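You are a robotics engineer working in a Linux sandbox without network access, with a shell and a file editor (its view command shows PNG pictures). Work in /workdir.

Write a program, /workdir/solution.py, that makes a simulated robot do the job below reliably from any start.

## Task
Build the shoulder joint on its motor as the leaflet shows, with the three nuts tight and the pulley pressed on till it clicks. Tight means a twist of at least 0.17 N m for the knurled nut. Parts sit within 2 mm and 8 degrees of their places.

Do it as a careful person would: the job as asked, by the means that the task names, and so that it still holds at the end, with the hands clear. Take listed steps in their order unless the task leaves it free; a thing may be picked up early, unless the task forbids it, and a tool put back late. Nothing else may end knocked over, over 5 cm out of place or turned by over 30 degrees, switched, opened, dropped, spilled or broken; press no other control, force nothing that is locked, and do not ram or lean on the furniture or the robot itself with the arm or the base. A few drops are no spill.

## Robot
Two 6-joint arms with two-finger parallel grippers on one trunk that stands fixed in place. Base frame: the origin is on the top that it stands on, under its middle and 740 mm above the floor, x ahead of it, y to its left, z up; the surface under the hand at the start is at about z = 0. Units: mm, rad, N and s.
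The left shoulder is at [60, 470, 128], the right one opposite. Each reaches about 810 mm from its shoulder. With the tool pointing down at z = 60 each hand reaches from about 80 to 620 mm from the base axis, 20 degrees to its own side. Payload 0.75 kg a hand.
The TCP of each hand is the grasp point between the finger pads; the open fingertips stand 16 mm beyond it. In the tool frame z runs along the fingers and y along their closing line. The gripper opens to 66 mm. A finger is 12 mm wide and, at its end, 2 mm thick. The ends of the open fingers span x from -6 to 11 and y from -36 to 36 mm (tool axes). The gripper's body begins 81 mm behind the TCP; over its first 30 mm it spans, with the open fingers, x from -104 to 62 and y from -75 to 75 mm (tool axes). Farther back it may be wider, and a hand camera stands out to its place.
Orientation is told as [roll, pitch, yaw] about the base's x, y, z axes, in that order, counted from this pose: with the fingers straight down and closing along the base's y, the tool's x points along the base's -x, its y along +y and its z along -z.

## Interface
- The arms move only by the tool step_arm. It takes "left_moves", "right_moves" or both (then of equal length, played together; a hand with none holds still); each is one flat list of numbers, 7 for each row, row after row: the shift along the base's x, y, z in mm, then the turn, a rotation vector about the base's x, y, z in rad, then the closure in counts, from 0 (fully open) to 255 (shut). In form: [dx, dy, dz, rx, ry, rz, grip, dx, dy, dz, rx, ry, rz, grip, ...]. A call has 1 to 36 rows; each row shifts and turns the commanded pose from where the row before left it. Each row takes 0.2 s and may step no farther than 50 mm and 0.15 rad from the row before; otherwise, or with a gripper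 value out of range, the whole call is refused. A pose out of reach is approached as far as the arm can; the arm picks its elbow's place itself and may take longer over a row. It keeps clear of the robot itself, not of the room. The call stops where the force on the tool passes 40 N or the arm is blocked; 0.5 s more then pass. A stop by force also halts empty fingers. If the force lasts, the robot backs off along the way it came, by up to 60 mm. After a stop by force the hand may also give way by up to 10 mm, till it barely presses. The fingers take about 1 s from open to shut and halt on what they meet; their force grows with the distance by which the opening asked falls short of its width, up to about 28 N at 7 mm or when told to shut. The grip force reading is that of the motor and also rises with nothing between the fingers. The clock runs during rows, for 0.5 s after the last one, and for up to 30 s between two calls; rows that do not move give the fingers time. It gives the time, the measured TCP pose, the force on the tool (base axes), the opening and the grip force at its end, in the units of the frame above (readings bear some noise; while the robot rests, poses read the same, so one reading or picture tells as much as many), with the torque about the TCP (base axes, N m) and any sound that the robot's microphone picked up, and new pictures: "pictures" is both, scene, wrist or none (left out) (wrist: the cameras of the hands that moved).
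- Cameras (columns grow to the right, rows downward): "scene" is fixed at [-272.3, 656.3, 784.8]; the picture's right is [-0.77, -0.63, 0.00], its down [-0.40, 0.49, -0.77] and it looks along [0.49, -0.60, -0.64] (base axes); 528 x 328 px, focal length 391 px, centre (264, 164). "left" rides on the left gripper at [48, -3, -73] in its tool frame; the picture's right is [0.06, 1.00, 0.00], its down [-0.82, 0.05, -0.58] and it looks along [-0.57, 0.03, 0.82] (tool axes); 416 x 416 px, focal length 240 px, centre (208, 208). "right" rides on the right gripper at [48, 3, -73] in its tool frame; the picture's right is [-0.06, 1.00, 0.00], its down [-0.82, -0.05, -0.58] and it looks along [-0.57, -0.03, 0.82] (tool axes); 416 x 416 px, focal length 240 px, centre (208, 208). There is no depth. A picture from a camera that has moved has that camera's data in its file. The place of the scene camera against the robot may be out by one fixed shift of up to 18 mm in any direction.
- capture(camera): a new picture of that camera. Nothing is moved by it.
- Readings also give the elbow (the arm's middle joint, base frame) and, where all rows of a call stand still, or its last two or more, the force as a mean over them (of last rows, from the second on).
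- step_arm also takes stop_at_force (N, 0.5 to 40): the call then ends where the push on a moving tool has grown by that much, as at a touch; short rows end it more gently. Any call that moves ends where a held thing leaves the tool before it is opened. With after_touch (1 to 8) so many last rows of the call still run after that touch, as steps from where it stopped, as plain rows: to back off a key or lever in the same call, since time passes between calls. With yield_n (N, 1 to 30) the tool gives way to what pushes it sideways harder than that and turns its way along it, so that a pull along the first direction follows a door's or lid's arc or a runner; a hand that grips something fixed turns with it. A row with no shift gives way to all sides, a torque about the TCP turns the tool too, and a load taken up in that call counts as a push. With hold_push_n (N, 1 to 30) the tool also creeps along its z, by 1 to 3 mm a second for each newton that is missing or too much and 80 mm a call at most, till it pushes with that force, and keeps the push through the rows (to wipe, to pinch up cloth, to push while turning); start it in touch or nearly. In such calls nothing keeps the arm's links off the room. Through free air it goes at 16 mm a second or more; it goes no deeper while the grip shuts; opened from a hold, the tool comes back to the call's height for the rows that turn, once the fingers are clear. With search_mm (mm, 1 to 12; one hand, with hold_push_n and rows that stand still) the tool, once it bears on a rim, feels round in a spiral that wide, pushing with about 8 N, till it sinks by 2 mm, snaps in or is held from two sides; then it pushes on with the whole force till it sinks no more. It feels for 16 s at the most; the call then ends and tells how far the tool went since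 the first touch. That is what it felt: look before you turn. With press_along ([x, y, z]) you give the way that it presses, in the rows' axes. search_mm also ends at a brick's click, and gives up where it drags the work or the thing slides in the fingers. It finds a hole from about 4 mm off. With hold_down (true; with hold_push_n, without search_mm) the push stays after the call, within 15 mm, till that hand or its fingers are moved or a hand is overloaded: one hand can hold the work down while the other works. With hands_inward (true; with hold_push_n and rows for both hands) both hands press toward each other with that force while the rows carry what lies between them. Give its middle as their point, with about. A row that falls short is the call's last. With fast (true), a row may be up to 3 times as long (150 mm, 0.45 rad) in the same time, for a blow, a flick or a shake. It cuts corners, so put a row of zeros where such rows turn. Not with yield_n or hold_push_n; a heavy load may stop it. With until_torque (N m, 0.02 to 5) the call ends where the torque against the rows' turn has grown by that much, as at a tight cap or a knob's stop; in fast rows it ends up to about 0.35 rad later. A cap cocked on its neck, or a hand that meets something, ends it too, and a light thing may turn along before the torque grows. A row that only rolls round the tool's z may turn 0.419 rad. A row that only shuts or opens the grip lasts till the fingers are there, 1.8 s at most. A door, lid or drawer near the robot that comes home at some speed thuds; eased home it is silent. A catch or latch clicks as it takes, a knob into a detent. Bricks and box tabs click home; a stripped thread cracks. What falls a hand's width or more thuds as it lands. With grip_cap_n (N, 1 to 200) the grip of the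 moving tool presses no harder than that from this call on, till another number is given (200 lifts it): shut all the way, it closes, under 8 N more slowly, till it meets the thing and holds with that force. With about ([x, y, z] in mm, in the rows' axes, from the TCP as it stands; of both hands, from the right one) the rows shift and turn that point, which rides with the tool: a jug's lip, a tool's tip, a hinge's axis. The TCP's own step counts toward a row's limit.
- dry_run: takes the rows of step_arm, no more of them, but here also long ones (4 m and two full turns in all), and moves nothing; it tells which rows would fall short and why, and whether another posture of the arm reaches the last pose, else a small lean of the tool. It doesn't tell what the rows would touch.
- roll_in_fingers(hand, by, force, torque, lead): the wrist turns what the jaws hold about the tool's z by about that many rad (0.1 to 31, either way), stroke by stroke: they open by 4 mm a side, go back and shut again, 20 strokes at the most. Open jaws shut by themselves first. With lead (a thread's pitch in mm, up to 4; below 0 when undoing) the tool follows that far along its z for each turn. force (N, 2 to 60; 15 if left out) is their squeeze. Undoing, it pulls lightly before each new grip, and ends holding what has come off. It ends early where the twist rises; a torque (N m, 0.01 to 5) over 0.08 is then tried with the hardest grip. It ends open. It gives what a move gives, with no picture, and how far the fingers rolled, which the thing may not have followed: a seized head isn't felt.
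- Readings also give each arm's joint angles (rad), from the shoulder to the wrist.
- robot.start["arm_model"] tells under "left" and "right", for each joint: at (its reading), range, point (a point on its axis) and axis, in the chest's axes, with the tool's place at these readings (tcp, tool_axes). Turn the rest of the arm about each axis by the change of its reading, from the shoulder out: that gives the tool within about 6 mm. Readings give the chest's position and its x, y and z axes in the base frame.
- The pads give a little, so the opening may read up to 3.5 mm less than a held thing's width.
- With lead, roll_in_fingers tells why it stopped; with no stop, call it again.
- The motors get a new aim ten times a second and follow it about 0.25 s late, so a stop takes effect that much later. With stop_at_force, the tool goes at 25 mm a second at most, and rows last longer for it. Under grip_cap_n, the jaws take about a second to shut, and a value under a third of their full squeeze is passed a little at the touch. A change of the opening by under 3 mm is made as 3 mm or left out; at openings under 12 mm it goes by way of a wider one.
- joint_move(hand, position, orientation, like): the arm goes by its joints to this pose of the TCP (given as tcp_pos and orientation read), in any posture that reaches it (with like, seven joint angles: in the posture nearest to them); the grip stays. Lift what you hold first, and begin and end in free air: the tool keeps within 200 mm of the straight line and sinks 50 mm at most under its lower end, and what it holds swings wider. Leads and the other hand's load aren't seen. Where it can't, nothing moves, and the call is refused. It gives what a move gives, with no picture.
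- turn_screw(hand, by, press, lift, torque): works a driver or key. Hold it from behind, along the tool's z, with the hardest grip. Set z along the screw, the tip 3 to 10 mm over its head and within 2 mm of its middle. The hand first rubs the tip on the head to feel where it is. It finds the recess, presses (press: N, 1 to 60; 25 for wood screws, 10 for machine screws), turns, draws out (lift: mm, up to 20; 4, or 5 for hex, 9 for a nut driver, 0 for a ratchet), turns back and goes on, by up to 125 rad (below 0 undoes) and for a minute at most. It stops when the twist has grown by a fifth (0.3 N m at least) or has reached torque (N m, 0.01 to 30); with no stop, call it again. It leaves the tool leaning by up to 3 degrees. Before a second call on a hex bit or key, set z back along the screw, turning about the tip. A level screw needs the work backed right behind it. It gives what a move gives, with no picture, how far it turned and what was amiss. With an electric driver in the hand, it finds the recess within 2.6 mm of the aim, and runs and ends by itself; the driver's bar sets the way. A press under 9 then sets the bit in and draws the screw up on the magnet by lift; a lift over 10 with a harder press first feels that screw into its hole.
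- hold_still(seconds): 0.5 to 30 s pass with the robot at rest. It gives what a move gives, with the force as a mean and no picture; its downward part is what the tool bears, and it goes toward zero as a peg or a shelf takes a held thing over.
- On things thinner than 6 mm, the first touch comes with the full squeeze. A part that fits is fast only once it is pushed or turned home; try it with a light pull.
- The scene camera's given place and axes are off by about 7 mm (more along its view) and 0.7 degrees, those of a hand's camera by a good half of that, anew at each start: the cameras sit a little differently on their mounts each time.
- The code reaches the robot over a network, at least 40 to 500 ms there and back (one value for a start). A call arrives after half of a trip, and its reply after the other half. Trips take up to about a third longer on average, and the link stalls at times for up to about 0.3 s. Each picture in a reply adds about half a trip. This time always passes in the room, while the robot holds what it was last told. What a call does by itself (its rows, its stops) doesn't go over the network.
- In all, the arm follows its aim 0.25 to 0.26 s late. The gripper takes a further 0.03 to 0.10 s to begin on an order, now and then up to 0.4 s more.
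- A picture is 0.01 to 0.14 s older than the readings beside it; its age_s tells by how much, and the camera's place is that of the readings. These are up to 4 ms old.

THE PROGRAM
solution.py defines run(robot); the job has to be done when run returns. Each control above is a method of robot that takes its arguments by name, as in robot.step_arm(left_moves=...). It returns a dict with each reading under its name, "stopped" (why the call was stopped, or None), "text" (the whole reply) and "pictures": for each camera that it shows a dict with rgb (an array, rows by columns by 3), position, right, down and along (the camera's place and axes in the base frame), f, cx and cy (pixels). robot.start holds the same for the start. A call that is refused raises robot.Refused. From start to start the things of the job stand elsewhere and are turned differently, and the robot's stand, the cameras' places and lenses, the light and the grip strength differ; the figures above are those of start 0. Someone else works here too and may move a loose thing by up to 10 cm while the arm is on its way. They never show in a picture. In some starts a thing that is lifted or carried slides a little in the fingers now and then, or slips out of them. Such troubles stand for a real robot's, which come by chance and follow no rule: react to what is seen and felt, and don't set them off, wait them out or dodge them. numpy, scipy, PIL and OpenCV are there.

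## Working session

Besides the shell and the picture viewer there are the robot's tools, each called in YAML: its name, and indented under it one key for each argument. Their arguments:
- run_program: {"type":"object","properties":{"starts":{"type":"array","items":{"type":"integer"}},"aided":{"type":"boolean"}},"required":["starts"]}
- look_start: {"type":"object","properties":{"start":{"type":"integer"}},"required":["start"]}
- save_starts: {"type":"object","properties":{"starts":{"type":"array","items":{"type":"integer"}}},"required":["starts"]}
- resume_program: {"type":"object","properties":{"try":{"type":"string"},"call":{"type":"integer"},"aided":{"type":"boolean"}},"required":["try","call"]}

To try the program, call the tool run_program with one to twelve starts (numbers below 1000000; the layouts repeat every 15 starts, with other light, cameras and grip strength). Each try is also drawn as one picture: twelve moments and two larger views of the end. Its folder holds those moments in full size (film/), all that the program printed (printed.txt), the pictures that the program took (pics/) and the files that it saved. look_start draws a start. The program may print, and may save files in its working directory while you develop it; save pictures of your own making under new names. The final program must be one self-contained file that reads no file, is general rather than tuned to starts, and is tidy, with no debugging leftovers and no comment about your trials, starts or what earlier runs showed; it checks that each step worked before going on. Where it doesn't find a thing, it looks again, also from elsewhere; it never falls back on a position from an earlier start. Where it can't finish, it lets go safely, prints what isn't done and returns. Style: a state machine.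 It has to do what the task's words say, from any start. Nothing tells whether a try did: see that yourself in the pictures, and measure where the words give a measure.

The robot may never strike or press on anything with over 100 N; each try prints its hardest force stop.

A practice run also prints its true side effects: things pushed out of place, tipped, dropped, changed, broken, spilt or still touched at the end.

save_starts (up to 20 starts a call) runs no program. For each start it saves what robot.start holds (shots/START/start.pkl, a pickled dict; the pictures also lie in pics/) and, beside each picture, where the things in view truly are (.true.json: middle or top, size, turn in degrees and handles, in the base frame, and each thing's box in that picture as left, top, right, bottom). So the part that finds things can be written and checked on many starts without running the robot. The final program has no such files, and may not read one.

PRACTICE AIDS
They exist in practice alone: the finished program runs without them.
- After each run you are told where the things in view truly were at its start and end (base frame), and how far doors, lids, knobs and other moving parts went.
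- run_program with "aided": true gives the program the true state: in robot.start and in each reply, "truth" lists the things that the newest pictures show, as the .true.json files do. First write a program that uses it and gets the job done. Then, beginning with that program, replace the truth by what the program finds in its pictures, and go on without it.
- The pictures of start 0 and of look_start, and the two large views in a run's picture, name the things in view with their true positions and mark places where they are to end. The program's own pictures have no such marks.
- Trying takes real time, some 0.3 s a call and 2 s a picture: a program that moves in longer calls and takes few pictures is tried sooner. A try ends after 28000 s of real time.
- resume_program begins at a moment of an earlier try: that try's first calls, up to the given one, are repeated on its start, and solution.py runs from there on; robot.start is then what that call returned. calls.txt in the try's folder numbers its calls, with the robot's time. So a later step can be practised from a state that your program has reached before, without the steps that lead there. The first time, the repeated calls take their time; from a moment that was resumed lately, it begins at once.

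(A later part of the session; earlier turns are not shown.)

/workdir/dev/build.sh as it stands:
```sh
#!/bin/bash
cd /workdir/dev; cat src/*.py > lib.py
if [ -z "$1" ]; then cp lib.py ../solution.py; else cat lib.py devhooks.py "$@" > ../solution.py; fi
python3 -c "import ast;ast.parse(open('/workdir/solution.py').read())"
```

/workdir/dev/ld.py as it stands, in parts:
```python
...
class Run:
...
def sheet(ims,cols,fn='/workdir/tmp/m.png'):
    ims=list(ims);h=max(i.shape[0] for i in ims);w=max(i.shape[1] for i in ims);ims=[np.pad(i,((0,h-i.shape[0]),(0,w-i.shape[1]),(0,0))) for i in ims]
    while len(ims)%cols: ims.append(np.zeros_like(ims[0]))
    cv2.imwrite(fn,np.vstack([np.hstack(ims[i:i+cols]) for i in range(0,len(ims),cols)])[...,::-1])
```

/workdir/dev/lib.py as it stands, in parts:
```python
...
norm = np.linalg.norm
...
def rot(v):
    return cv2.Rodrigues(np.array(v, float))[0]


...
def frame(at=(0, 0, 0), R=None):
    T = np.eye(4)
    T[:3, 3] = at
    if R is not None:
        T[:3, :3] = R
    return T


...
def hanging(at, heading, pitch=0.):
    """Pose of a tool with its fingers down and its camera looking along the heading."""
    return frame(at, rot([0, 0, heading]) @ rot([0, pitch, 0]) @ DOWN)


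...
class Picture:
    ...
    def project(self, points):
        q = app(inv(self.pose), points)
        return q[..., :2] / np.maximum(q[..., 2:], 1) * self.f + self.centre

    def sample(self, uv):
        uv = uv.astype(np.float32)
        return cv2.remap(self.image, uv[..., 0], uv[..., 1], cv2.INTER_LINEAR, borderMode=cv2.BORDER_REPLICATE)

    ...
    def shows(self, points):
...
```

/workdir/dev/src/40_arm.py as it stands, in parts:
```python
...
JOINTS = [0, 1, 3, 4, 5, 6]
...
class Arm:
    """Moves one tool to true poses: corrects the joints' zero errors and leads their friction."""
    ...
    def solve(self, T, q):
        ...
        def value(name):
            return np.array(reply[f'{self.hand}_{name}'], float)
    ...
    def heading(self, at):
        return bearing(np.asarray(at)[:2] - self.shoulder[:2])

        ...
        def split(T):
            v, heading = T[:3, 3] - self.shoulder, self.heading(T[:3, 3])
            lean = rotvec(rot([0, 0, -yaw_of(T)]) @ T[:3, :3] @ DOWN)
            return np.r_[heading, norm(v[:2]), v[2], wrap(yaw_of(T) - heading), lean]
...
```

run_program:
  starts: [0,7]
  aided: true

```text
start 0: the program crashed; ended at 123 s after 39 calls; force stops 0; side effects: none; picture: runs/011_start0/film.png
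truly, at the start (base frame, mm): shoulder motor middle [174.0, -16.0, 43.0], turned -85.0 degrees; brass roller middle [-9.0, 258.0, 19.0], turned -76.0 degrees; brass roller middle [4.0, 210.0, 19.0], turned -76.0 degrees; brass roller middle [16.0, 162.0, 19.0], turned -76.0 degrees; brass roller middle [29.0, 113.0, 19.0], turned -76.0 degrees; brass roller middle [40.0, 271.0, 19.0], turned -76.0 degrees; brass roller middle [52.0, 222.0, 19.0], turned -76.0 degrees; spacer sleeve middle [65.0, 174.0, 23.0], turned -76.0 degrees; spacer sleeve middle [77.0, 126.0, 23.0], turned -76.0 degrees; spacer sleeve middle [88.0, 283.0, 23.0], turned -76.0 degrees; nylon washer middle [126.0, 138.0, 17.0], turned -76.0 degrees; orange cam middle [286.0, 122.0, 5.0], turned -99.0 degrees; orange lobed disc middle [89.0, -174.0, 5.0], turned -96.0 degrees; blue cam middle [188.0, 218.0, 5.0], turned -83.0 degrees; blue lobed disc middle [174.0, -147.0, 5.0], turned -102.0 degrees; output hub middle [-11.0, -253.0, 27.0], turned -86.0 degrees
truly, at the end (base frame, mm): shoulder motor middle [174.0, -16.0, 43.0], turned -85.0 degrees; brass roller middle [-9.0, 258.0, 19.0], turned -76.0 degrees; brass roller middle [4.0, 210.0, 19.0], turned -76.0 degrees; brass roller middle [16.0, 162.0, 19.0], turned -76.0 degrees; brass roller middle [29.0, 113.0, 19.0], turned -76.0 degrees; brass roller middle [40.0, 271.0, 19.0], turned -76.0 degrees; brass roller middle [52.0, 222.0, 19.0], turned -76.0 degrees; spacer sleeve middle [65.0, 174.0, 23.0], turned -76.0 degrees; spacer sleeve middle [77.0, 126.0, 23.0], turned -76.0 degrees; spacer sleeve middle [88.0, 283.0, 23.0], turned -76.0 degrees; nylon washer middle [126.0, 138.0, 17.0], turned -76.0 degrees; orange cam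 middle [286.0, 122.0, 5.0], turned -99.0 degrees; orange lobed disc middle [89.0, -174.0, 5.0], turned -96.0 degrees; blue cam middle [188.0, 218.0, 5.0], turned -83.0 degrees; blue lobed disc middle [174.0, -147.0, 5.0], turned -102.0 degrees; output hub middle [-11.0, -253.0, 27.0], turned -86.0 degrees
right mounts 3 motor 0.8422419822569216 [164.01  -5.15  48.55] -84.73007246952162 0.8995249271392822
  view [168.46 -44.46 144.7 ] 113 0.82 [-0.51 -0.75  0.05  0.01  0.02  0.24]
  view [190.04 -34.73 135.43] 104 0.85 [-0.24 -0.31 -0.15 -0.07 -0.09 -0.07]
  view [162.68 -60.81 117.62] 198 0.74 [ 0.09 -1.18 -0.64  0.26 -0.07  0.14]
  view [152.92 -20.58 135.48] 99 0.72 [-0.29 -0.33 -0.29  0.09 -0.2   0.04]
  view [170.43 -24.5  132.68] 74 0.84 [ 0.16  0.29  0.02  0.09 -0.04 -0.04]
zero [  0.     5.9    2.73 -34.11  28.56   1.53] mount [ 0.87  0.52 -1.65  0.09 -0.39  0.18] err [3.05 2.71 2.14 2.8  2.31 1.49] [172.98 -19.81  43.6 ] -84.97925439575953
hub 4 the right arm stopped short (stopped in row 4 (right hand): the arm was blocked (upper arm on something outside); the commanded pose is now the measured one)
Traceback (most recent call last):
  File "solution.py", line 770, in run
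    arm.move(raised(arm.pose, 170 - arm.pose[2, 3]), raised(T, 40), T); out = []
    ~~~~~~~~^^^^^^^^^^^^^^^^^^^^^^^^^^^^^^^^^^^^^^^^^^^^^^^^^^^^^^^^^^
  File "solution.py", line 706, in _lmove
    q0 = s.q; _move(s, *p, **k)
              ~~~~~^^^^^^^^^^^^
  File "solution.py", line 553, in move
    self.send(aims + aims[-1:], look, **options)
    ~~~~~~~~~^^^^^^^^^^^^^^^^^^^^^^^^^^^^^^^^^^^
  File "solution.py", line 541, in send
    raise Trouble(f"the {self.hand} arm stopped short ({self.reply['stopped'] or 'out of reach'})")
<run_path>.Trouble: the right arm stopped short (stopped in row 4 (right hand): the arm was blocked (upper arm on something outside); the commanded pose is now the measured one)

start 7: the program crashed; ended at 34 s after 14 calls; force stops 0; side effects: none; picture: runs/011_start7/film.png
truly, at the start (base frame, mm): shoulder motor middle [188.0, 17.0, 43.0], turned -83.0 degrees; brass roller middle [28.0, 312.0, 19.0], turned -96.0 degrees; brass roller middle [23.0, 263.0, 19.0], turned -96.0 degrees; brass roller middle [18.0, 213.0, 19.0], turned -96.0 degrees; brass roller middle [12.0, 163.0, 19.0], turned -96.0 degrees; brass roller middle [78.0, 307.0, 19.0], turned -96.0 degrees; brass roller middle [73.0, 257.0, 19.0], turned -96.0 degrees; spacer sleeve middle [67.0, 208.0, 23.0], turned -96.0 degrees; spacer sleeve middle [62.0, 158.0, 23.0], turned -96.0 degrees; spacer sleeve middle [128.0, 302.0, 23.0], turned -96.0 degrees; nylon washer middle [112.0, 153.0, 17.0], turned -96.0 degrees; orange cam middle [321.0, 118.0, 5.0], turned -89.0 degrees; orange lobed disc middle [126.0, -114.0, 5.0], turned -99.0 degrees; blue cam middle [364.0, 61.0, 5.0], turned -70.0 degrees; blue lobed disc middle [112.0,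 -273.0, 5.0], turned -102.0 degrees; three-armed cover middle [325.0, -167.0, 9.0], turned -70.0 degrees
truly, at the end (base frame, mm): shoulder motor middle [188.0, 17.0, 43.0], turned -83.0 degrees; brass roller middle [28.0, 312.0, 19.0], turned -96.0 degrees; brass roller middle [23.0, 263.0, 19.0], turned -96.0 degrees; brass roller middle [18.0, 213.0, 19.0], turned -96.0 degrees; brass roller middle [12.0, 163.0, 19.0], turned -96.0 degrees; brass roller middle [78.0, 307.0, 19.0], turned -96.0 degrees; brass roller middle [73.0, 257.0, 19.0], turned -96.0 degrees; spacer sleeve middle [67.0, 208.0, 23.0], turned -96.0 degrees; spacer sleeve middle [62.0, 158.0, 23.0], turned -96.0 degrees; spacer sleeve middle [128.0, 302.0, 23.0], turned -96.0 degrees; nylon washer middle [112.0, 153.0, 17.0], turned -96.0 degrees; orange cam middle [321.0, 118.0, 5.0], turned -89.0 degrees; orange lobed disc middle [126.0, -114.0, 5.0], turned -99.0 degrees; blue cam middle [364.0, 61.0, 5.0], turned -70.0 degrees; blue lobed disc middle [112.0, -273.0, 5.0], turned -102.0 degrees; three-armed cover middle [325.0, -167.0, 9.0], turned -70.0 degrees
right mounts 3 motor 0.7508669965301591 [192.11   4.19  45.91] -86.35829877352182 1.1857185363769531
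  view [196.93  -6.47 138.11] 76 0.75 [-0.97 -1.62 -0.38  0.32  0.07 -0.22]
  view [212.54   6.63 128.83] 64 0.78 [-0.31  0.82 -0.45  0.11  0.45 -0.46]
  view [190.07 -21.98 111.73] 160 0.71 [-0.14 -1.08 -0.9   0.31  0.08  0.11]
  view [178.34  11.99 128.8 ] 68 0.7 [-0.42 -0.33 -0.35 -0.07  0.06 -0.1 ]
  view [197.78  10.74 125.8 ] 38 0.79 [ 0.07 -0.13  0.09 -0.05  0.09 -0.03]
zero [  0.     6.18   0.61 -12.67 -33.37 -66.01] mount [ 1.99  1.67 -8.31 -0.22  0.22  0.33] err [4.14 1.72 3.86 3.28 1.72 0.99] [196.54  15.85  43.6 ] -82.84760374075546
Traceback (most recent call last):
  File "solution.py", line 747, in run
    arm.move(arm.viewpoint(at, 310, 0, .12, -110), look=True); p = arm.picture(); note('survey', hand=hand)
    ~~~~~~~~^^^^^^^^^^^^^^^^^^^^^^^^^^^^^^^^^^^^^^^^^^^^^^^^^
  File "solution.py", line 706, in _lmove
    q0 = s.q; _move(s, *p, **k)
              ~~~~~^^^^^^^^^^^^
  File "solution.py", line 553, in move
    self.send(aims + aims[-1:], look, **options)
    ~~~~~~~~~^^^^^^^^^^^^^^^^^^^^^^^^^^^^^^^^^^^
  File "solution.py", line 541, in send
    raise Trouble(f"the {self.hand} arm stopped short ({self.reply['stopped'] or 'out of reach'})")
<run_path>.Trouble: the right arm stopped short (out of reach)
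```

View /workdir/runs/011_start0/film.png

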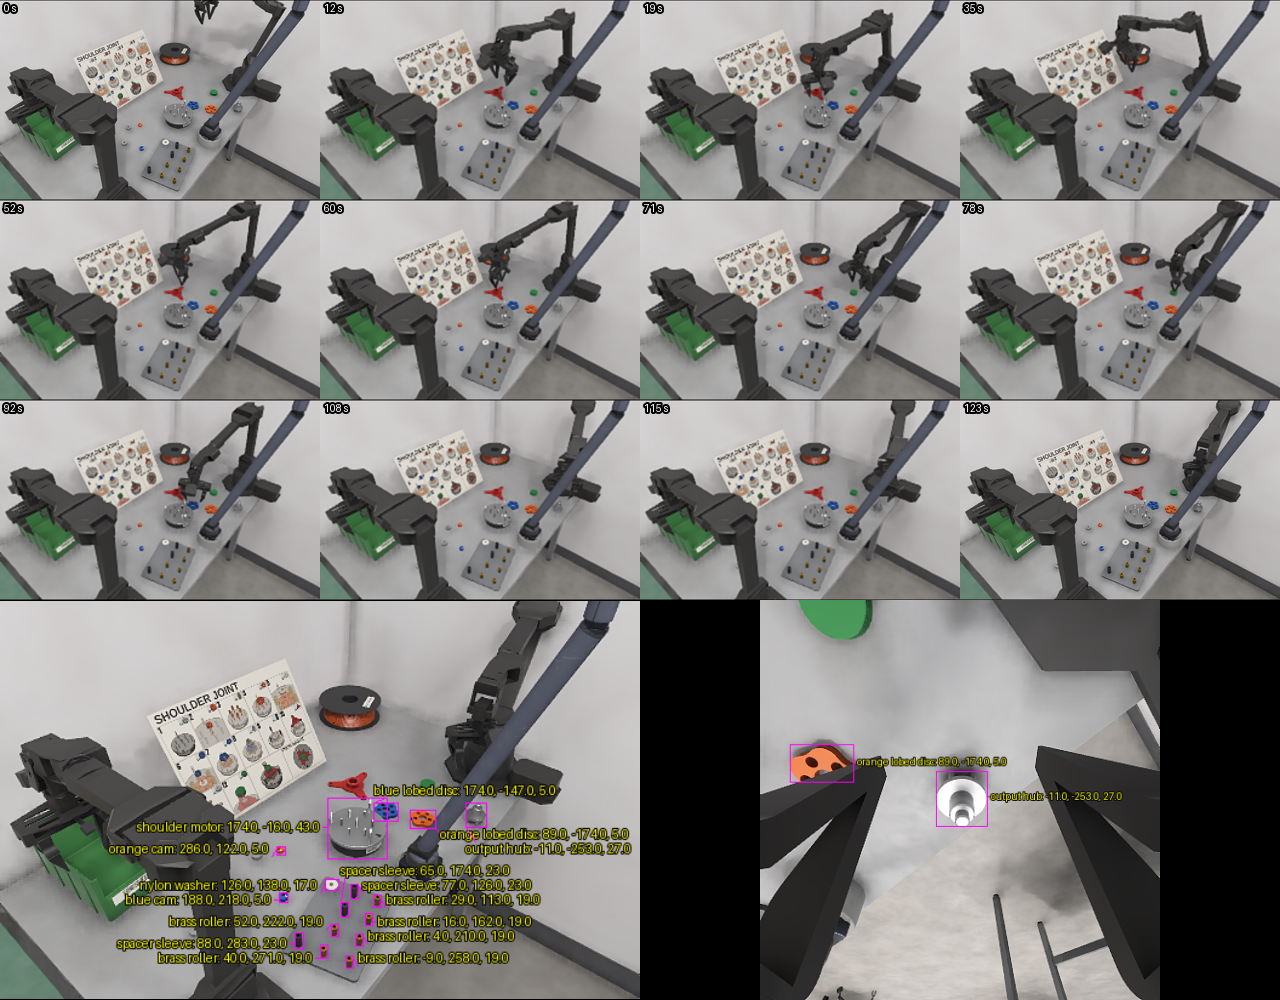

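```bash
cd /workdir/dev; python3 - <<'E'
from ld import *
R=Run('011_start0')
for l in R.log[-5:]: print(l['n'],l['reply']['text'][:900],'\n')
R=Run('011_start7')
for l in R.log[-1:]: print(l['n'],l['reply']['text'][:1200],'\n')
E
```

```text
35 t: 114.8
left_tcp_pos: [395.1, 469.9, 201.9]
left_orientation: [0.005, 0.018, 0.002]
left_ft_force: [0.3, 0.5, 0.1]
left_ft_torque: [0.0, 0.03, -0.04]
left_finger_gap: 66.0
left_gripper_force: 0.1
left_joint angles: [0.003, -0.066, 0.0, 1.735, -0.005, 1.491, 0.005]
left_elbow: [100.1, 469.8, 431.0]
right_tcp_pos: [-25.7, -261.4, 86.2]
right_orientation: [0.04, -0.005, 1.29]
right_ft_force: [2.6, -3.0, -0.4]
right_ft_torque: [-0.01, 0.01, 0.09]
right_finger_gap: 65.8
right_gripper_force: 0.0
right_joint angles: [1.936, -0.337, 0.0, 2.412, 0.033, 1.038, 0.628]
right_elbow: [75.0, -509.9, 430.9]
right joints allow a turn about the tool's z of: [2.443, -3.665]
chest position: [0.3, -0.2, 128.0]
chest axes: [[1.0, 0.0, 0.0], [0.0, 1.0, 0.0], [0.0, 0.0, 1.0]] 

36 t: 117.7
left_tcp_pos: [395.1, 469.9, 201.9]
left_orientation: [0.005, 0.018, 0.002]
left_ft_force: [0.2, -0.5, 0.6]
left_ft_torque: [-0.01, 0.0, 0.02]
left_finger_gap: 66.0
left_gripper_force: 0.0
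left_joint angles: [0.003, -0.066, 0.0, 1.735, -0.005, 1.491, 0.005]
left_elbow: [100.1, 469.8, 431.0]
right_tcp_pos: [-6.2, -309.1, 86.8]
right_orientation: [0.03, -0.033, 1.885]
right_ft_force: [-4.0, 4.1, -0.2]
right_ft_torque: [0.1, -0.01, -0.06]
right_finger_gap: 65.8
right_gripper_force: 0.1
right_joint angles: [1.929, -0.541, 0.0, 2.557, 0.031, 1.093, 0.026]
right_elbow: [95.9, -567.1, 416.0]
right joints allow a turn about the tool's z of: [2.967, -2.967]
chest position: [0.3, -0.2, 128.0]
chest axes: [[1.0, 0.0, 0.0], [0.0, 1.0, 0.0], [0.0, 0.0, 1.0]] 

37 t: 119.0
left_tcp_pos: [395.1, 469.9, 201.9]
left_orientation: [0.005, 0.018, 0.002]
left_ft_force: [0.4, 0.2, -0.3]
left_ft_torque: [0.0, 0.02, -0.01]
left_finger_gap: 66.0
left_gripper_force: 0.1
left_joint angles: [0.003, -0.066, 0.0, 1.735, -0.005, 1.491, 0.005]
left_elbow: [100.1, 469.8, 431.0]
right_tcp_pos: [-0.5, -325.2, 83.1]
right_orientation: [0.028, -0.016, 1.882]
right_ft_force: [2.1, -1.0, -3.7]
right_ft_torque: [-0.1, 0.04, 0.09]
right_finger_gap: 65.8
right_gripper_force: 0.1
right_joint angles: [1.932, -0.592, 0.0, 2.602, 0.03, 1.115, 0.037]
right_elbow: [101.9, -579.9, 410.2]
right joints allow a turn about the tool's z of: [2.967, -2.967]
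the right upper arm leant on something, up to 41 N
chest position: [0.3, -0.2, 128.0]
chest axes: [[1.0, 0.0, 0.0], [0.0, 1.0, 0.0], [0.0, 0.0, 1.0]]
hardest press of base, trunk or arm so far: 41 N
stops so far: 1
stopped in row 4 (r 

38 t: 122.1
left_tcp_pos: [395.1, 469.9, 201.9]
left_orientation: [0.005, 0.018, 0.002]
left_ft_force: [-0.1, -0.5, 0.1]
left_ft_torque: [0.01, 0.02, 0.0]
left_finger_gap: 66.0
left_gripper_force: 0.0
left_joint angles: [0.003, -0.066, 0.0, 1.735, -0.005, 1.491, 0.005]
left_elbow: [100.1, 469.8, 431.0]
right_tcp_pos: [33.4, -301.8, 90.8]
right_orientation: [0.004, -0.067, 2.391]
right_ft_force: [-1.2, -3.7, -1.5]
right_ft_torque: [-0.03, -0.06, -0.06]
right_finger_gap: 65.8
right_gripper_force: 0.0
right_joint angles: [1.672, -0.576, 0.0, 2.564, 0.052, 1.107, -0.742]
right_elbow: [71.0, -583.0, 412.2]
right joints allow a turn about the tool's z of: [3.665, -2.269]
the right upper arm leant on something, up to 7 N
chest position: [0.3, -0.2, 128.0]
chest axes: [[1.0, 0.0, 0.0], [0.0, 1.0, 0.0], [0.0, 0.0, 1.0]]
hardest press of base, trunk or arm so far: 41 N
stops so far: 1 

39 t: 123.4
left_tcp_pos: [395.1, 469.9, 201.9]
left_orientation: [0.005, 0.018, 0.002]
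left_ft_force: [-1.0, -0.2, -0.2]
left_ft_torque: [0.02, 0.0, 0.0]
left_finger_gap: 66.0
left_gripper_force: 0.1
left_joint angles: [0.003, -0.066, 0.0, 1.735, -0.005, 1.491, 0.005]
left_elbow: [100.1, 469.8, 431.0]
right_tcp_pos: [33.4, -298.5, 123.5]
right_orientation: [0.019, -0.051, 2.402]
right_ft_force: [-1.0, 5.2, 0.6]
right_ft_torque: [-0.17, -0.04, 0.07]
right_finger_gap: 65.8
right_gripper_force: 0.0
right_joint angles: [1.67, -0.593, 0.0, 2.459, 0.049, 1.253, -0.747]
right_elbow: [72.1, -588.1, 410.1]
right joints allow a turn about the tool's z of: [3.665, -2.269]
the right upper arm leant on something, up to 48 N
chest position: [0.3, -0.2, 128.0]
chest axes: [[1.0, 0.0, 0.0], [0.0, 1.0, 0.0], [0.0, 0.0, 1.0]]
hardest press of base, trunk or arm so far: 47 N
stops so far: 2
stopped in row 4  

14 t: 33.4
left_tcp_pos: [281.8, 70.2, 270.0]
left_orientation: [0.016, 0.01, -0.007]
left_ft_force: [1.0, -1.7, 0.5]
left_ft_torque: [0.06, -0.04, -0.02]
left_finger_gap: 66.0
left_gripper_force: 0.0
left_joint angles: [1.063, 0.414, 0.0, 0.85, 0.003, 1.897, 1.058]
left_elbow: [145.0, 317.0, 378.9]
right_tcp_pos: [203.6, -1.7, 140.1]
right_orientation: [0.002, 0.169, 1.209]
right_ft_force: [4.0, 14.9, 1.5]
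right_ft_torque: [0.06, -0.06, -0.02]
right_finger_gap: 65.4
right_gripper_force: 0.1
right_joint angles: [1.269, 0.623, 0.0, 0.948, 0.012, 1.74, 0.059]
right_elbow: [126.0, -256.8, 337.0]
right hand out of reach, approached as far as the arm can: row 3 (row 3: the arm would meet the other arm; short by 25.0 mm and 0.035 rad)
right joints allow a turn about the tool's z of: [2.967, -2.967]
chest position: [0.0, -0.2, 127.8]
chest axes: [[1.0, 0.0, 0.0], [0.0, 1.0, 0.0], [0.0, 0.0, 1.0]] 
```

```bash
cd /workdir/dev; cat > f3.py <<'E'
from ld import *
ims=[]
for s in range(15):
    class Rb: start=pickle.load(open(f'../shots/{s}/start.pkl','rb'))
    A={h:Arm(Rb,h) for h in('left','right')}
    things={}
    for f in glob.glob(f'../shots/{s}/pics/*.true.json'):
        for t in json.load(open(f))['things']: things[t['name'],tuple(t['centre'])]=t
    sc=Rb.start['pictures']['scene'];rgb=np.array(sc['rgb']);hsv=cv2.cvtColor(rgb,cv2.COLOR_RGB2HSV)
    m=((abs(hsv[...,0].astype(int)-65)<15)&(hsv[...,1]>90)).astype(np.uint8);n,lab,st,ce=cv2.connectedComponentsWithStats(m)
    pts=[(k[0],np.array(k[1])) for k in things]
    for i in range(1,n):
        if 25<st[i,4]<250:
            d=np.array(sc['along'])+(ce[i,0]-sc['cx'])/sc['f']*np.array(sc['right'])+(ce[i,1]-sc['cy'])/sc['f']*np.array(sc['down']);c=np.array(sc['position']);p=c+d*(10-c[2])/d[2]
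            if p[0]<380 and -500<p[1]<0: pts.append(('pulley',p))
    out=[]
    for name,p in pts:
        a=A['left' if p[1]>0 else 'right'];r=norm((p-a.shoulder)[:2])
        if r<215 or name=='pulley':
            e=[]
            for z in(25,90,150):
                T=hanging((p[0],p[1],z),a.heading(p));q=a.solve(T,np.array([0,-.3,2,0,1.2,0])+[np.sign(a.axes[0][2])*a.heading(p),0,0,0,0,0])
                R=rot(a.axes[0]*(q[0]-a.q0[0]))@rot(a.axes[1]*(q[1]-a.q0[1]));e.append(int((a.shoulder+R@(a.pivots[2]-a.pivots[1]))[1]))
            out.append(f"{name.split()[-1]} {int(p[0])},{int(p[1])} r{int(r)} e{e}")
    print(s,[list(map(int,Rb.start[h+'_tcp_pos'])) for h in A],'; '.join(out))
    ims.append(rgb)
sheet(ims,3)
E
python3 f3.py
```

```text
0 [[395, 470, 202], [275, -353, 356]] roller 40,271 r200 e[485, 536, 561]; sleeve 88,283 r189 e[496, 548, 572]; pulley 141,-296 r191 e[-492, -539, -561]
1 [[394, 471, 201], [311, -280, 324]] roller 66,324 r146 e[548, 600, 620]; roller 56,275 r195 e[490, 542, 566]; roller 115,314 r165 e[521, 571, 591]; roller 105,265 r209 e[475, 524, 549]; sleeve 164,305 r195 e[487, 531, 552]; hub 5,-318 r161 e[-525, -575, -595]
2 [[286, 27, 225], [308, -281, 257]] roller 76,276 r194 e[491, 542, 567]; roller 126,279 r202 e[482, 531, 554]; disc 113,-293 r184 e[-500, -550, -573]Traceback (most recent call last):
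  File "/workdir/dev/f3.py", line 5, in <module>
    A={h:Arm(Rb,h) for h in('left','right')}
         ~~~^^^^^^
  File "/workdir/dev/lib.py", line 454, in __init__
    self.take(start)
    ~~~~~~~~~^^^^^^^
  File "/workdir/dev/lib.py", line 485, in take
    self.q = self.solve(self.reading, value('joint angles')[JOINTS])
             ~~~~~~~~~~^^^^^^^^^^^^^^^^^^^^^^^^^^^^^^^^^^^^^^^^^^^^^
  File "/workdir/dev/lib.py", line 478, in solve
    raise Trouble('a pose is out of reach')
lib.Trouble: a pose is out of reach
```

View /workdir/tmp/m.png

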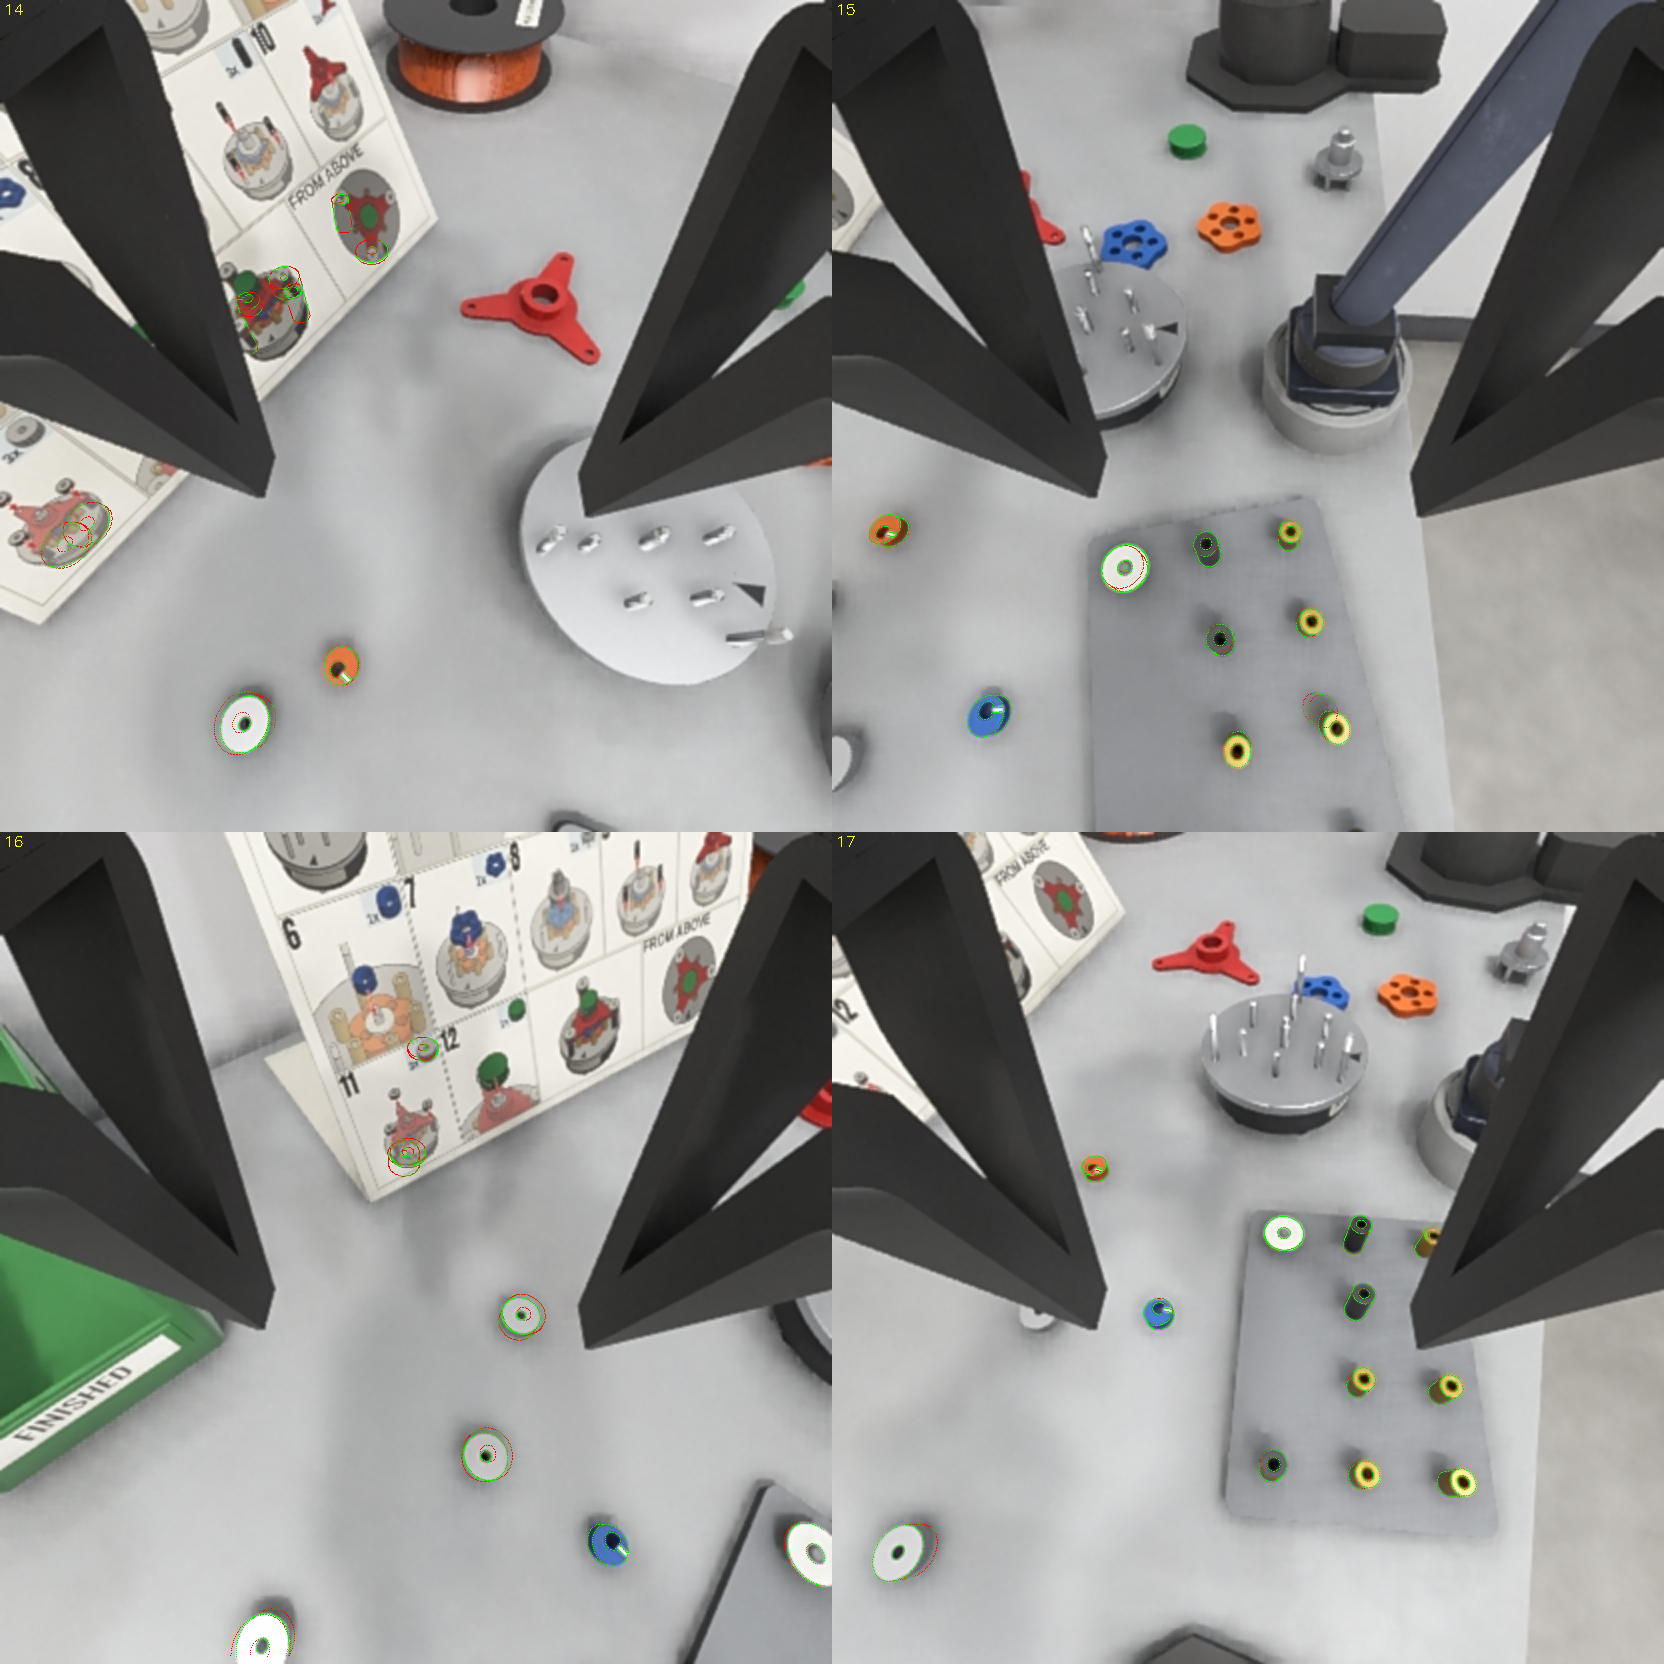

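```bash
cd /workdir/dev; python3 - <<'E'
from ld import *
for s in range(15):
    st=pickle.load(open(f'../shots/{s}/start.pkl','rb'))
    print(s,st['left_joint angles'],st['right_joint angles'],st['left_tcp_pos'],st['right_tcp_pos'])
print(st['arm_model']['left']['range'])
E
```

```text
0 [0.0, -0.065, 0.0, 1.733, -0.002, 1.491, 0.002] [0.496, -0.279, 0.0, 1.428, 0.0, 2.009, 0.492] [395.2, 470.1, 202.0] [275.6, -353.6, 356.5]
1 [-0.003, -0.065, 0.0, 1.735, 0.0, 1.492, -0.005] [0.648, -0.087, 0.0, 1.346, -0.002, 1.901, 0.644] [394.3, 471.1, 201.8] [311.4, -280.1, 324.3]
2 [1.098, 0.572, 0.0, 0.738, 0.002, 1.855, 1.089] [0.648, -0.14, 0.0, 1.63, 0.0, 1.67, 0.642] [286.9, 27.0, 225.3] [308.9, -281.5, 257.9]
3 [0.983, 0.899, 0.0, 0.19, 0.002, 2.101, 0.976] [0.482, -0.012, 0.0, 1.587, -0.002, 1.587, 0.478] [353.3, 30.6, 207.1] [372.0, -307.1, 228.3]
4 [1.103, 0.62, 0.0, 0.656, 0.002, 1.892, 1.094] [0.656, -0.073, 0.0, 1.454, 0.0, 1.78, 0.653] [287.4, 19.0, 225.6] [320.2, -269.4, 288.4]
5 [1.103, 0.613, 0.0, 0.668, 0.002, 1.885, 1.093] [0.592, 0.021, 0.0, 1.546, -0.002, 1.597, 0.585] [287.1, 20.1, 225.7] [360.1, -268.8, 227.9]
6 [1.11, 0.663, 0.0, 0.576, 0.002, 1.925, 1.1] [0.148, -0.272, 0.0, 1.758, -0.002, 1.672, 0.147] [287.1, 12.4, 225.4] [329.5, -430.0, 259.0]
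7 [1.066, 0.415, 0.0, 0.846, 0.002, 1.901, 1.061] [0.44, 0.094, 0.0, 1.454, 0.0, 1.614, 0.436] [280.4, 69.7, 269.9] [407.1, -306.9, 228.1]
8 [0.885, 0.178, 0.0, 1.346, 0.0, 1.639, 0.88] [0.899, 0.236, 0.0, 1.267, 0.002, 1.662, 0.892] [317.8, 154.7, 227.0] [323.2, -139.3, 226.8]
9 [1.115, 0.742, 0.0, 0.431, 0.0, 1.991, 1.107] [0.138, 0.009, 0.0, 1.48, -0.002, 1.674, 0.136] [288.3, 4.6, 225.8] [413.7, -421.1, 252.5]
10 [1.1, 0.588, 0.0, 0.712, 0.0, 1.866, 1.093] [0.475, -0.087, 0.0, 1.461, 0.002, 1.787, 0.473] [286.9, 24.2, 225.5] [347.5, -321.7, 291.6]
11 [0.892, 0.204, 0.0, 1.311, 0.0, 1.648, 0.883] [0.895, 0.22, 0.0, 1.288, 0.002, 1.656, 0.888] [320.5, 147.3, 226.5] [321.7, -143.3, 227.1]
12 [0.927, 0.393, 0.0, 1.033, 0.0, 1.74, 0.92] [0.867, 0.051, 0.0, 1.426, 0.002, 1.684, 0.86] [337.6, 100.7, 225.8] [298.7, -188.2, 253.1]
13 [0.958, 0.592, 0.0, 0.705, 0.002, 1.869, 0.951] [0.672, -0.005, 0.0, 1.391, 0.0, 1.777, 0.667] [347.6, 60.2, 225.9] [332.8, -253.2, 283.8]
14 [-0.003, -0.065, 0.0, 1.733, 0.002, 1.492, -0.005] [0.639, -0.124, 0.0, 1.328, -0.002, 1.955, 0.635] [394.7, 471.3, 202.4] [299.7, -292.0, 341.4]
[[-3.05433, 3.05433], [-1.81514, 1.22173], [0.0, 0.0], [0.03491, 3.10669], [-3.05433, 3.05433], [-1.8326, 2.19911], [-3.05433, 3.05433]]
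```

```bash
cd /workdir/dev; python3 - <<'E'
s=open('src/40_arm.py').read()
s=s.replace("""        self.q = self.solve(self.reading, value('joint angles')[JOINTS])
""","""        self.q = value('joint angles')[JOINTS]
        if self.q[2] > .3:
            self.q = self.solve(self.reading, self.q)
""")
open('src/40_arm.py','w').write(s)
E
./build.sh cal.py e9.py; python3 f3.py
```

```text
0 [[395, 470, 202], [275, -353, 356]] roller 40,271 r200 e[485, 536, 561]; sleeve 88,283 r189 e[496, 548, 572]; pulley 141,-296 r191 e[-492, -539, -561]
1 [[394, 471, 201], [311, -280, 324]] roller 66,324 r146 e[548, 600, 620]; roller 56,275 r195 e[490, 542, 566]; roller 115,314 r165 e[521, 571, 591]; roller 105,265 r209 e[475, 524, 549]; sleeve 164,305 r195 e[487, 531, 552]; hub 5,-318 r161 e[-525, -575, -595]
2 [[286, 27, 225], [308, -281, 257]] roller 76,276 r194 e[491, 542, 567]; roller 126,279 r202 e[482, 531, 554]; disc 113,-293 r184 e[-500, -550, -573]
3 [[353, 30, 207], [372, -307, 228]] roller 23,284 r189 e[495, 547, 570]; roller 72,295 r175 e[512, 565, 588]; sleeve 120,305 r175 e[509, 559, 581]; disc 128,-287 r195 e[-489, -537, -560]
4 [[287, 19, 225], [320, -269, 288]] roller 18,288 r186 e[498, 550, 573]; roller 65,307 r163 e[527, 580, 601]; roller 84,261 r210 e[474, 525, 549]; sleeve 111,326 r152 e[535, 585, 605]; disc 50,-260 r210 e[-474, -525, -550]; hub 108,-333 r145 e[-545, -594, -613]
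5 [[287, 20, 225], [360, -268, 227]] roller 76,287 r183 e[502, 555, 578]; roller 126,283 r198 e[486, 534, 558]; disc 64,-274 r196 e[-489, -541, -565]; hub 193,-386 r157 e[-504, -532, -543]; pulley 340,-306 r324 e[-421, -440, -451]
6 [[287, 12, 225], [329, -430, 259]] roller 56,271 r199 e[486, 537, 562]; sleeve 105,282 r193 e[491, 542, 566]; disc 112,-285 r192 e[-492, -543, -566]; pulley 205,-315 r212 e[-471, -508, -527]
7 [[280, 69, 269], [407, -306, 228]] roller 28,312 r161 e[528, 580, 601]; roller 23,263 r210 e[474, 524, 549]; roller 78,307 r163 e[525, 578, 600]; roller 73,257 r213 e[471, 521, 547]; sleeve 128,302 r181 e[503, 552, 573]; disc 112,-273 r203 e[-481, -530, -554]; pulley 364,-312 r342 e[-419, -435, -445]
8 [[317, 154, 227], [323, -139, 226]] roller -11,329 r157 e[526, 574, 592]; roller -6,280 r201 e[483, 532, 555]; roller 39,334 r137 e[558, 610, 627]; roller 44,285 r185 e[500, 553, 576]; sleeve 89,339 r134 e[562, 612, 629]; hub 166,-343 r165 e[-511, -552, -569]; pulley 284,-263 r305 e[-415, -442, -458]
9 [[288, 4, 225], [413, -421, 252]] roller 29,295 r177 e[509, 561, 584]; roller 78,286 r184 e[501, 553, 577]; sleeve 127,276 r205 e[479, 527, 551]; disc 27,-278 r194 e[-490, -541, -565]; hub 231,-378 r194 e[-480, -504, -516]
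10 [[286, 24, 225], [347, -321, 291]] roller 90,332 r141 e[552, 603, 622]; roller 68,287 r183 e[503, 556, 579]; roller 135,310 r176 e[507, 554, 575]; roller 112,265 r211 e[473, 522, 546]; hub 101,-335 r141 e[-551, -601, -619]; pulley 182,-277 r228 e[-458, -500, -521]
11 [[320, 147, 226], [321, -143, 227]] roller 65,341 r129 e[571, 622, 638]; roller 67,291 r179 e[508, 560, 584]; roller 115,343 r138 e[551, 599, 615]; roller 117,293 r185 e[499, 549, 571]; sleeve 165,346 r162 e[514, 554, 571]; hub 132,-319 r167 e[-516, -564, -584]; pulley 321,-244 r345 e[-397, -419, -433]
12 [[337, 100, 225], [298, -188, 253]] roller 7,320 r159 e[528, 578, 598]; roller 11,270 r205 e[478, 528, 552]; roller 57,324 r146 e[548, 601, 620]; roller 61,274 r196 e[489, 541, 565]; sleeve 107,327 r150 e[538, 589, 608]; hub 113,-317 r161 e[-525, -575, -595]
13 [[347, 60, 225], [332, -253, 283]] roller 72,310 r160 e[530, 583, 604]; roller 67,260 r210 e[474, 525, 550]; roller 121,305 r175 e[509, 558, 580]; sleeve 171,301 r202 e[480, 523, 544]; disc 64,-292 r178 e[-509, -562, -585]; hub 229,-385 r189 e[-482, -505, -516]; pulley 144,-232 r252 e[-436, -480, -504]
14 [[394, 471, 202], [299, -292, 341]] roller 53,280 r190 e[495, 548, 572]; roller 102,268 r206 e[478, 528, 552]; disc 97,-275 r198 e[-486, -537, -561]; hub 8,-324 r154 e[-532, -583, -602]; pulley 224,-338 r210 e[-472, -504, -520]
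```

View /workdir/tmp/m.png

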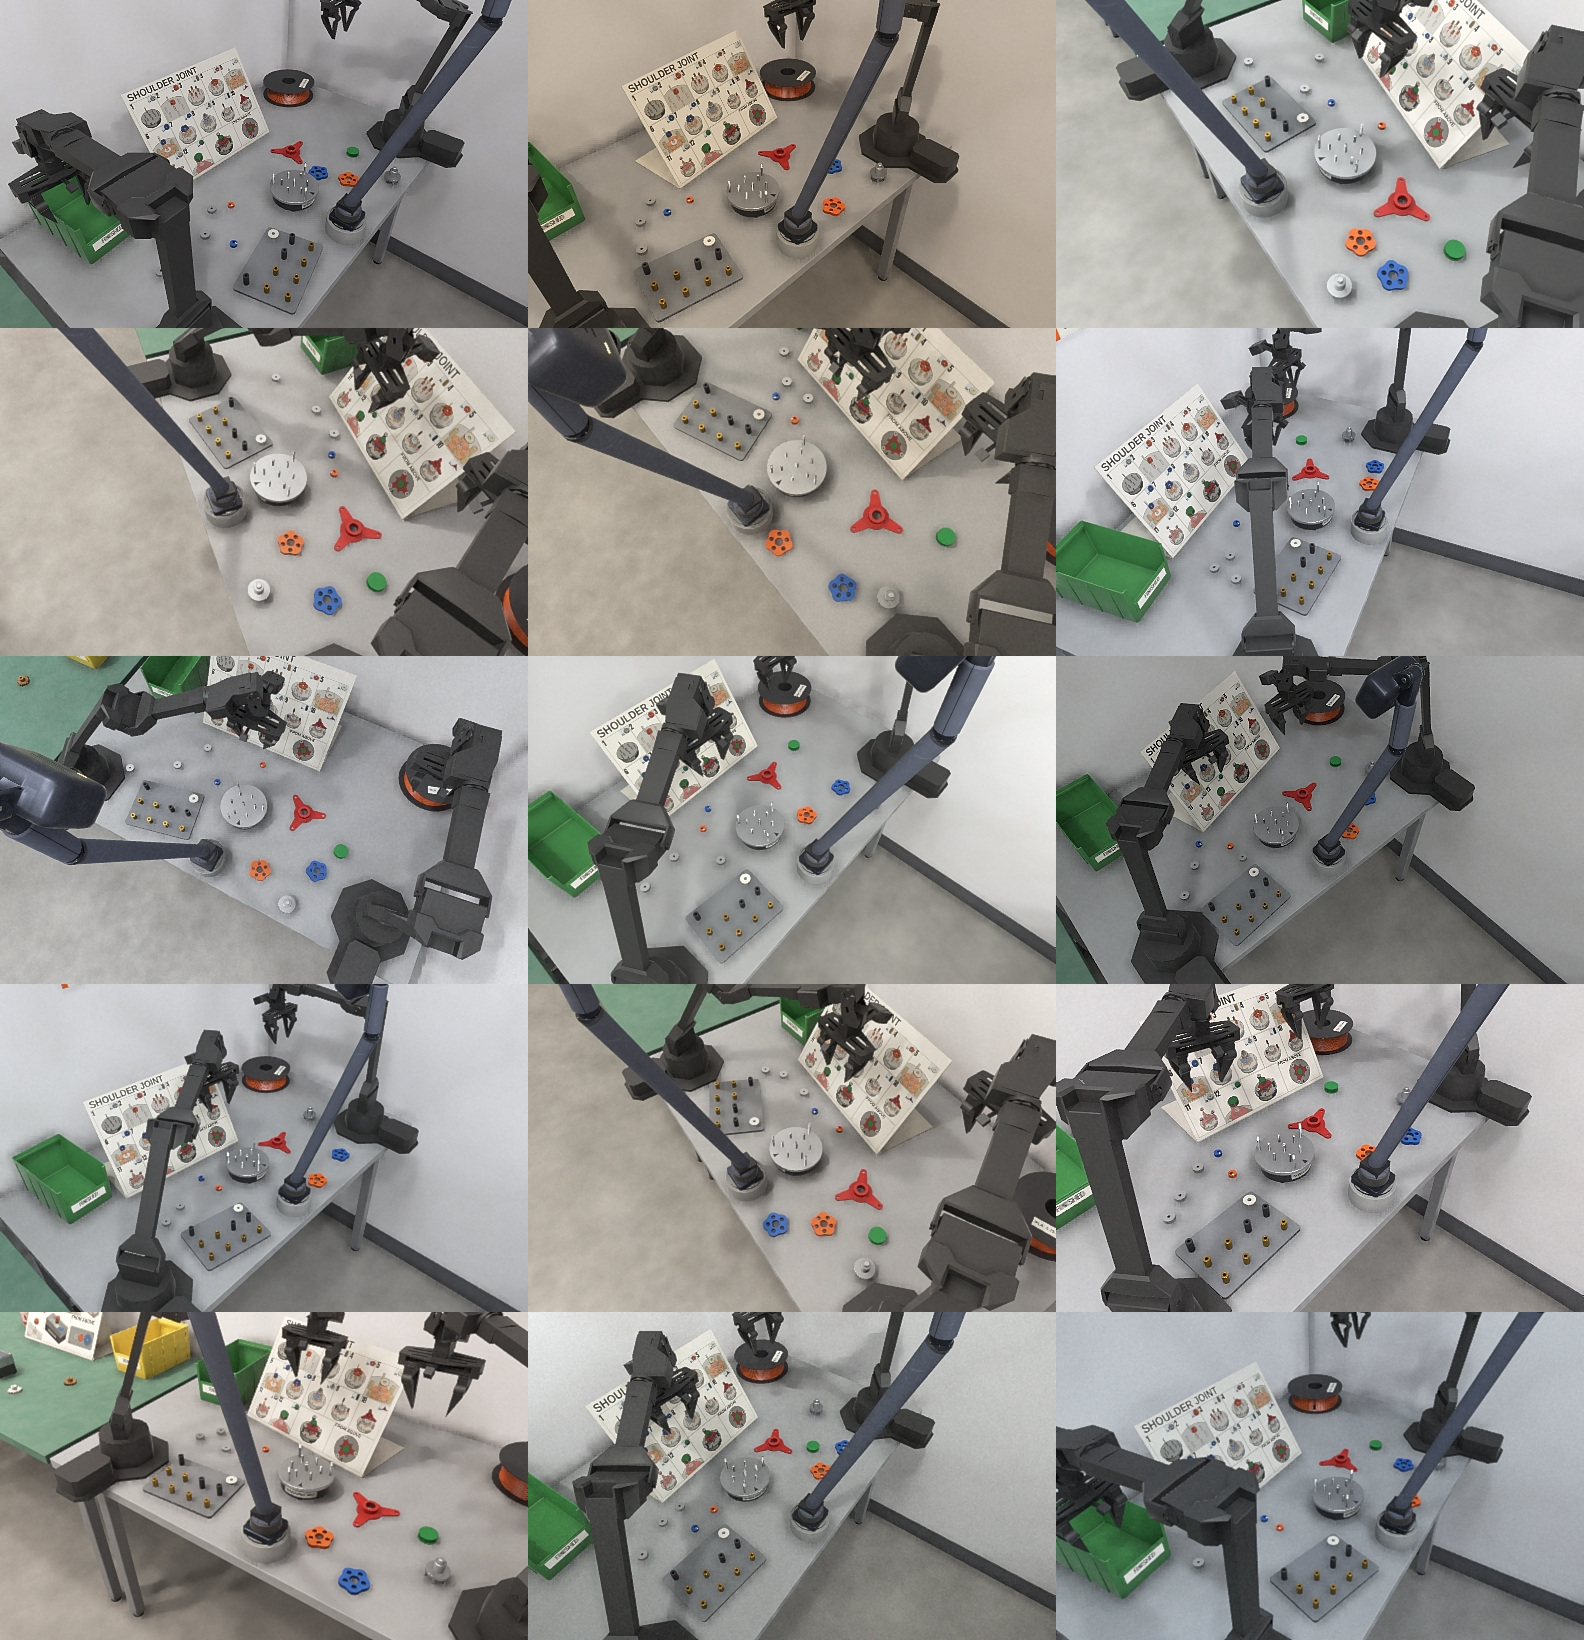

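```bash
cd /workdir/dev; cat > f4.py <<'E'
from ld import *
ims=[]
for s in range(15):
    st=pickle.load(open(f'../shots/{s}/start.pkl','rb'));sc=st['pictures']['scene']
    p=Picture(sc,frame(sc['position'],np.transpose([sc['right'],sc['down'],sc['along']])))
    x,y=np.meshgrid(np.arange(-250,750,3.2),np.arange(700,-800,-3.2));P=np.dstack([x,y,0*x]);im=p.sample(p.project(P))*p.shows(P.reshape(-1,3)).reshape(x.shape)[...,None]
    im=np.clip((im/p.white.mean())**1.5*170,0,255).astype(np.uint8)
    for yy in(-600,-470,470): im[int((700-yy)/3.2),::4]=(255,0,0)
    for xx in(0,400): im[::4,int((xx+250)/3.2)]=(255,0,0)
    cv2.putText(im,str(s),(3,14),0,.6,(255,255,0));ims.append(im)
sheet(ims,5)
E
python3 f4.py
```

```text
(no output)
```

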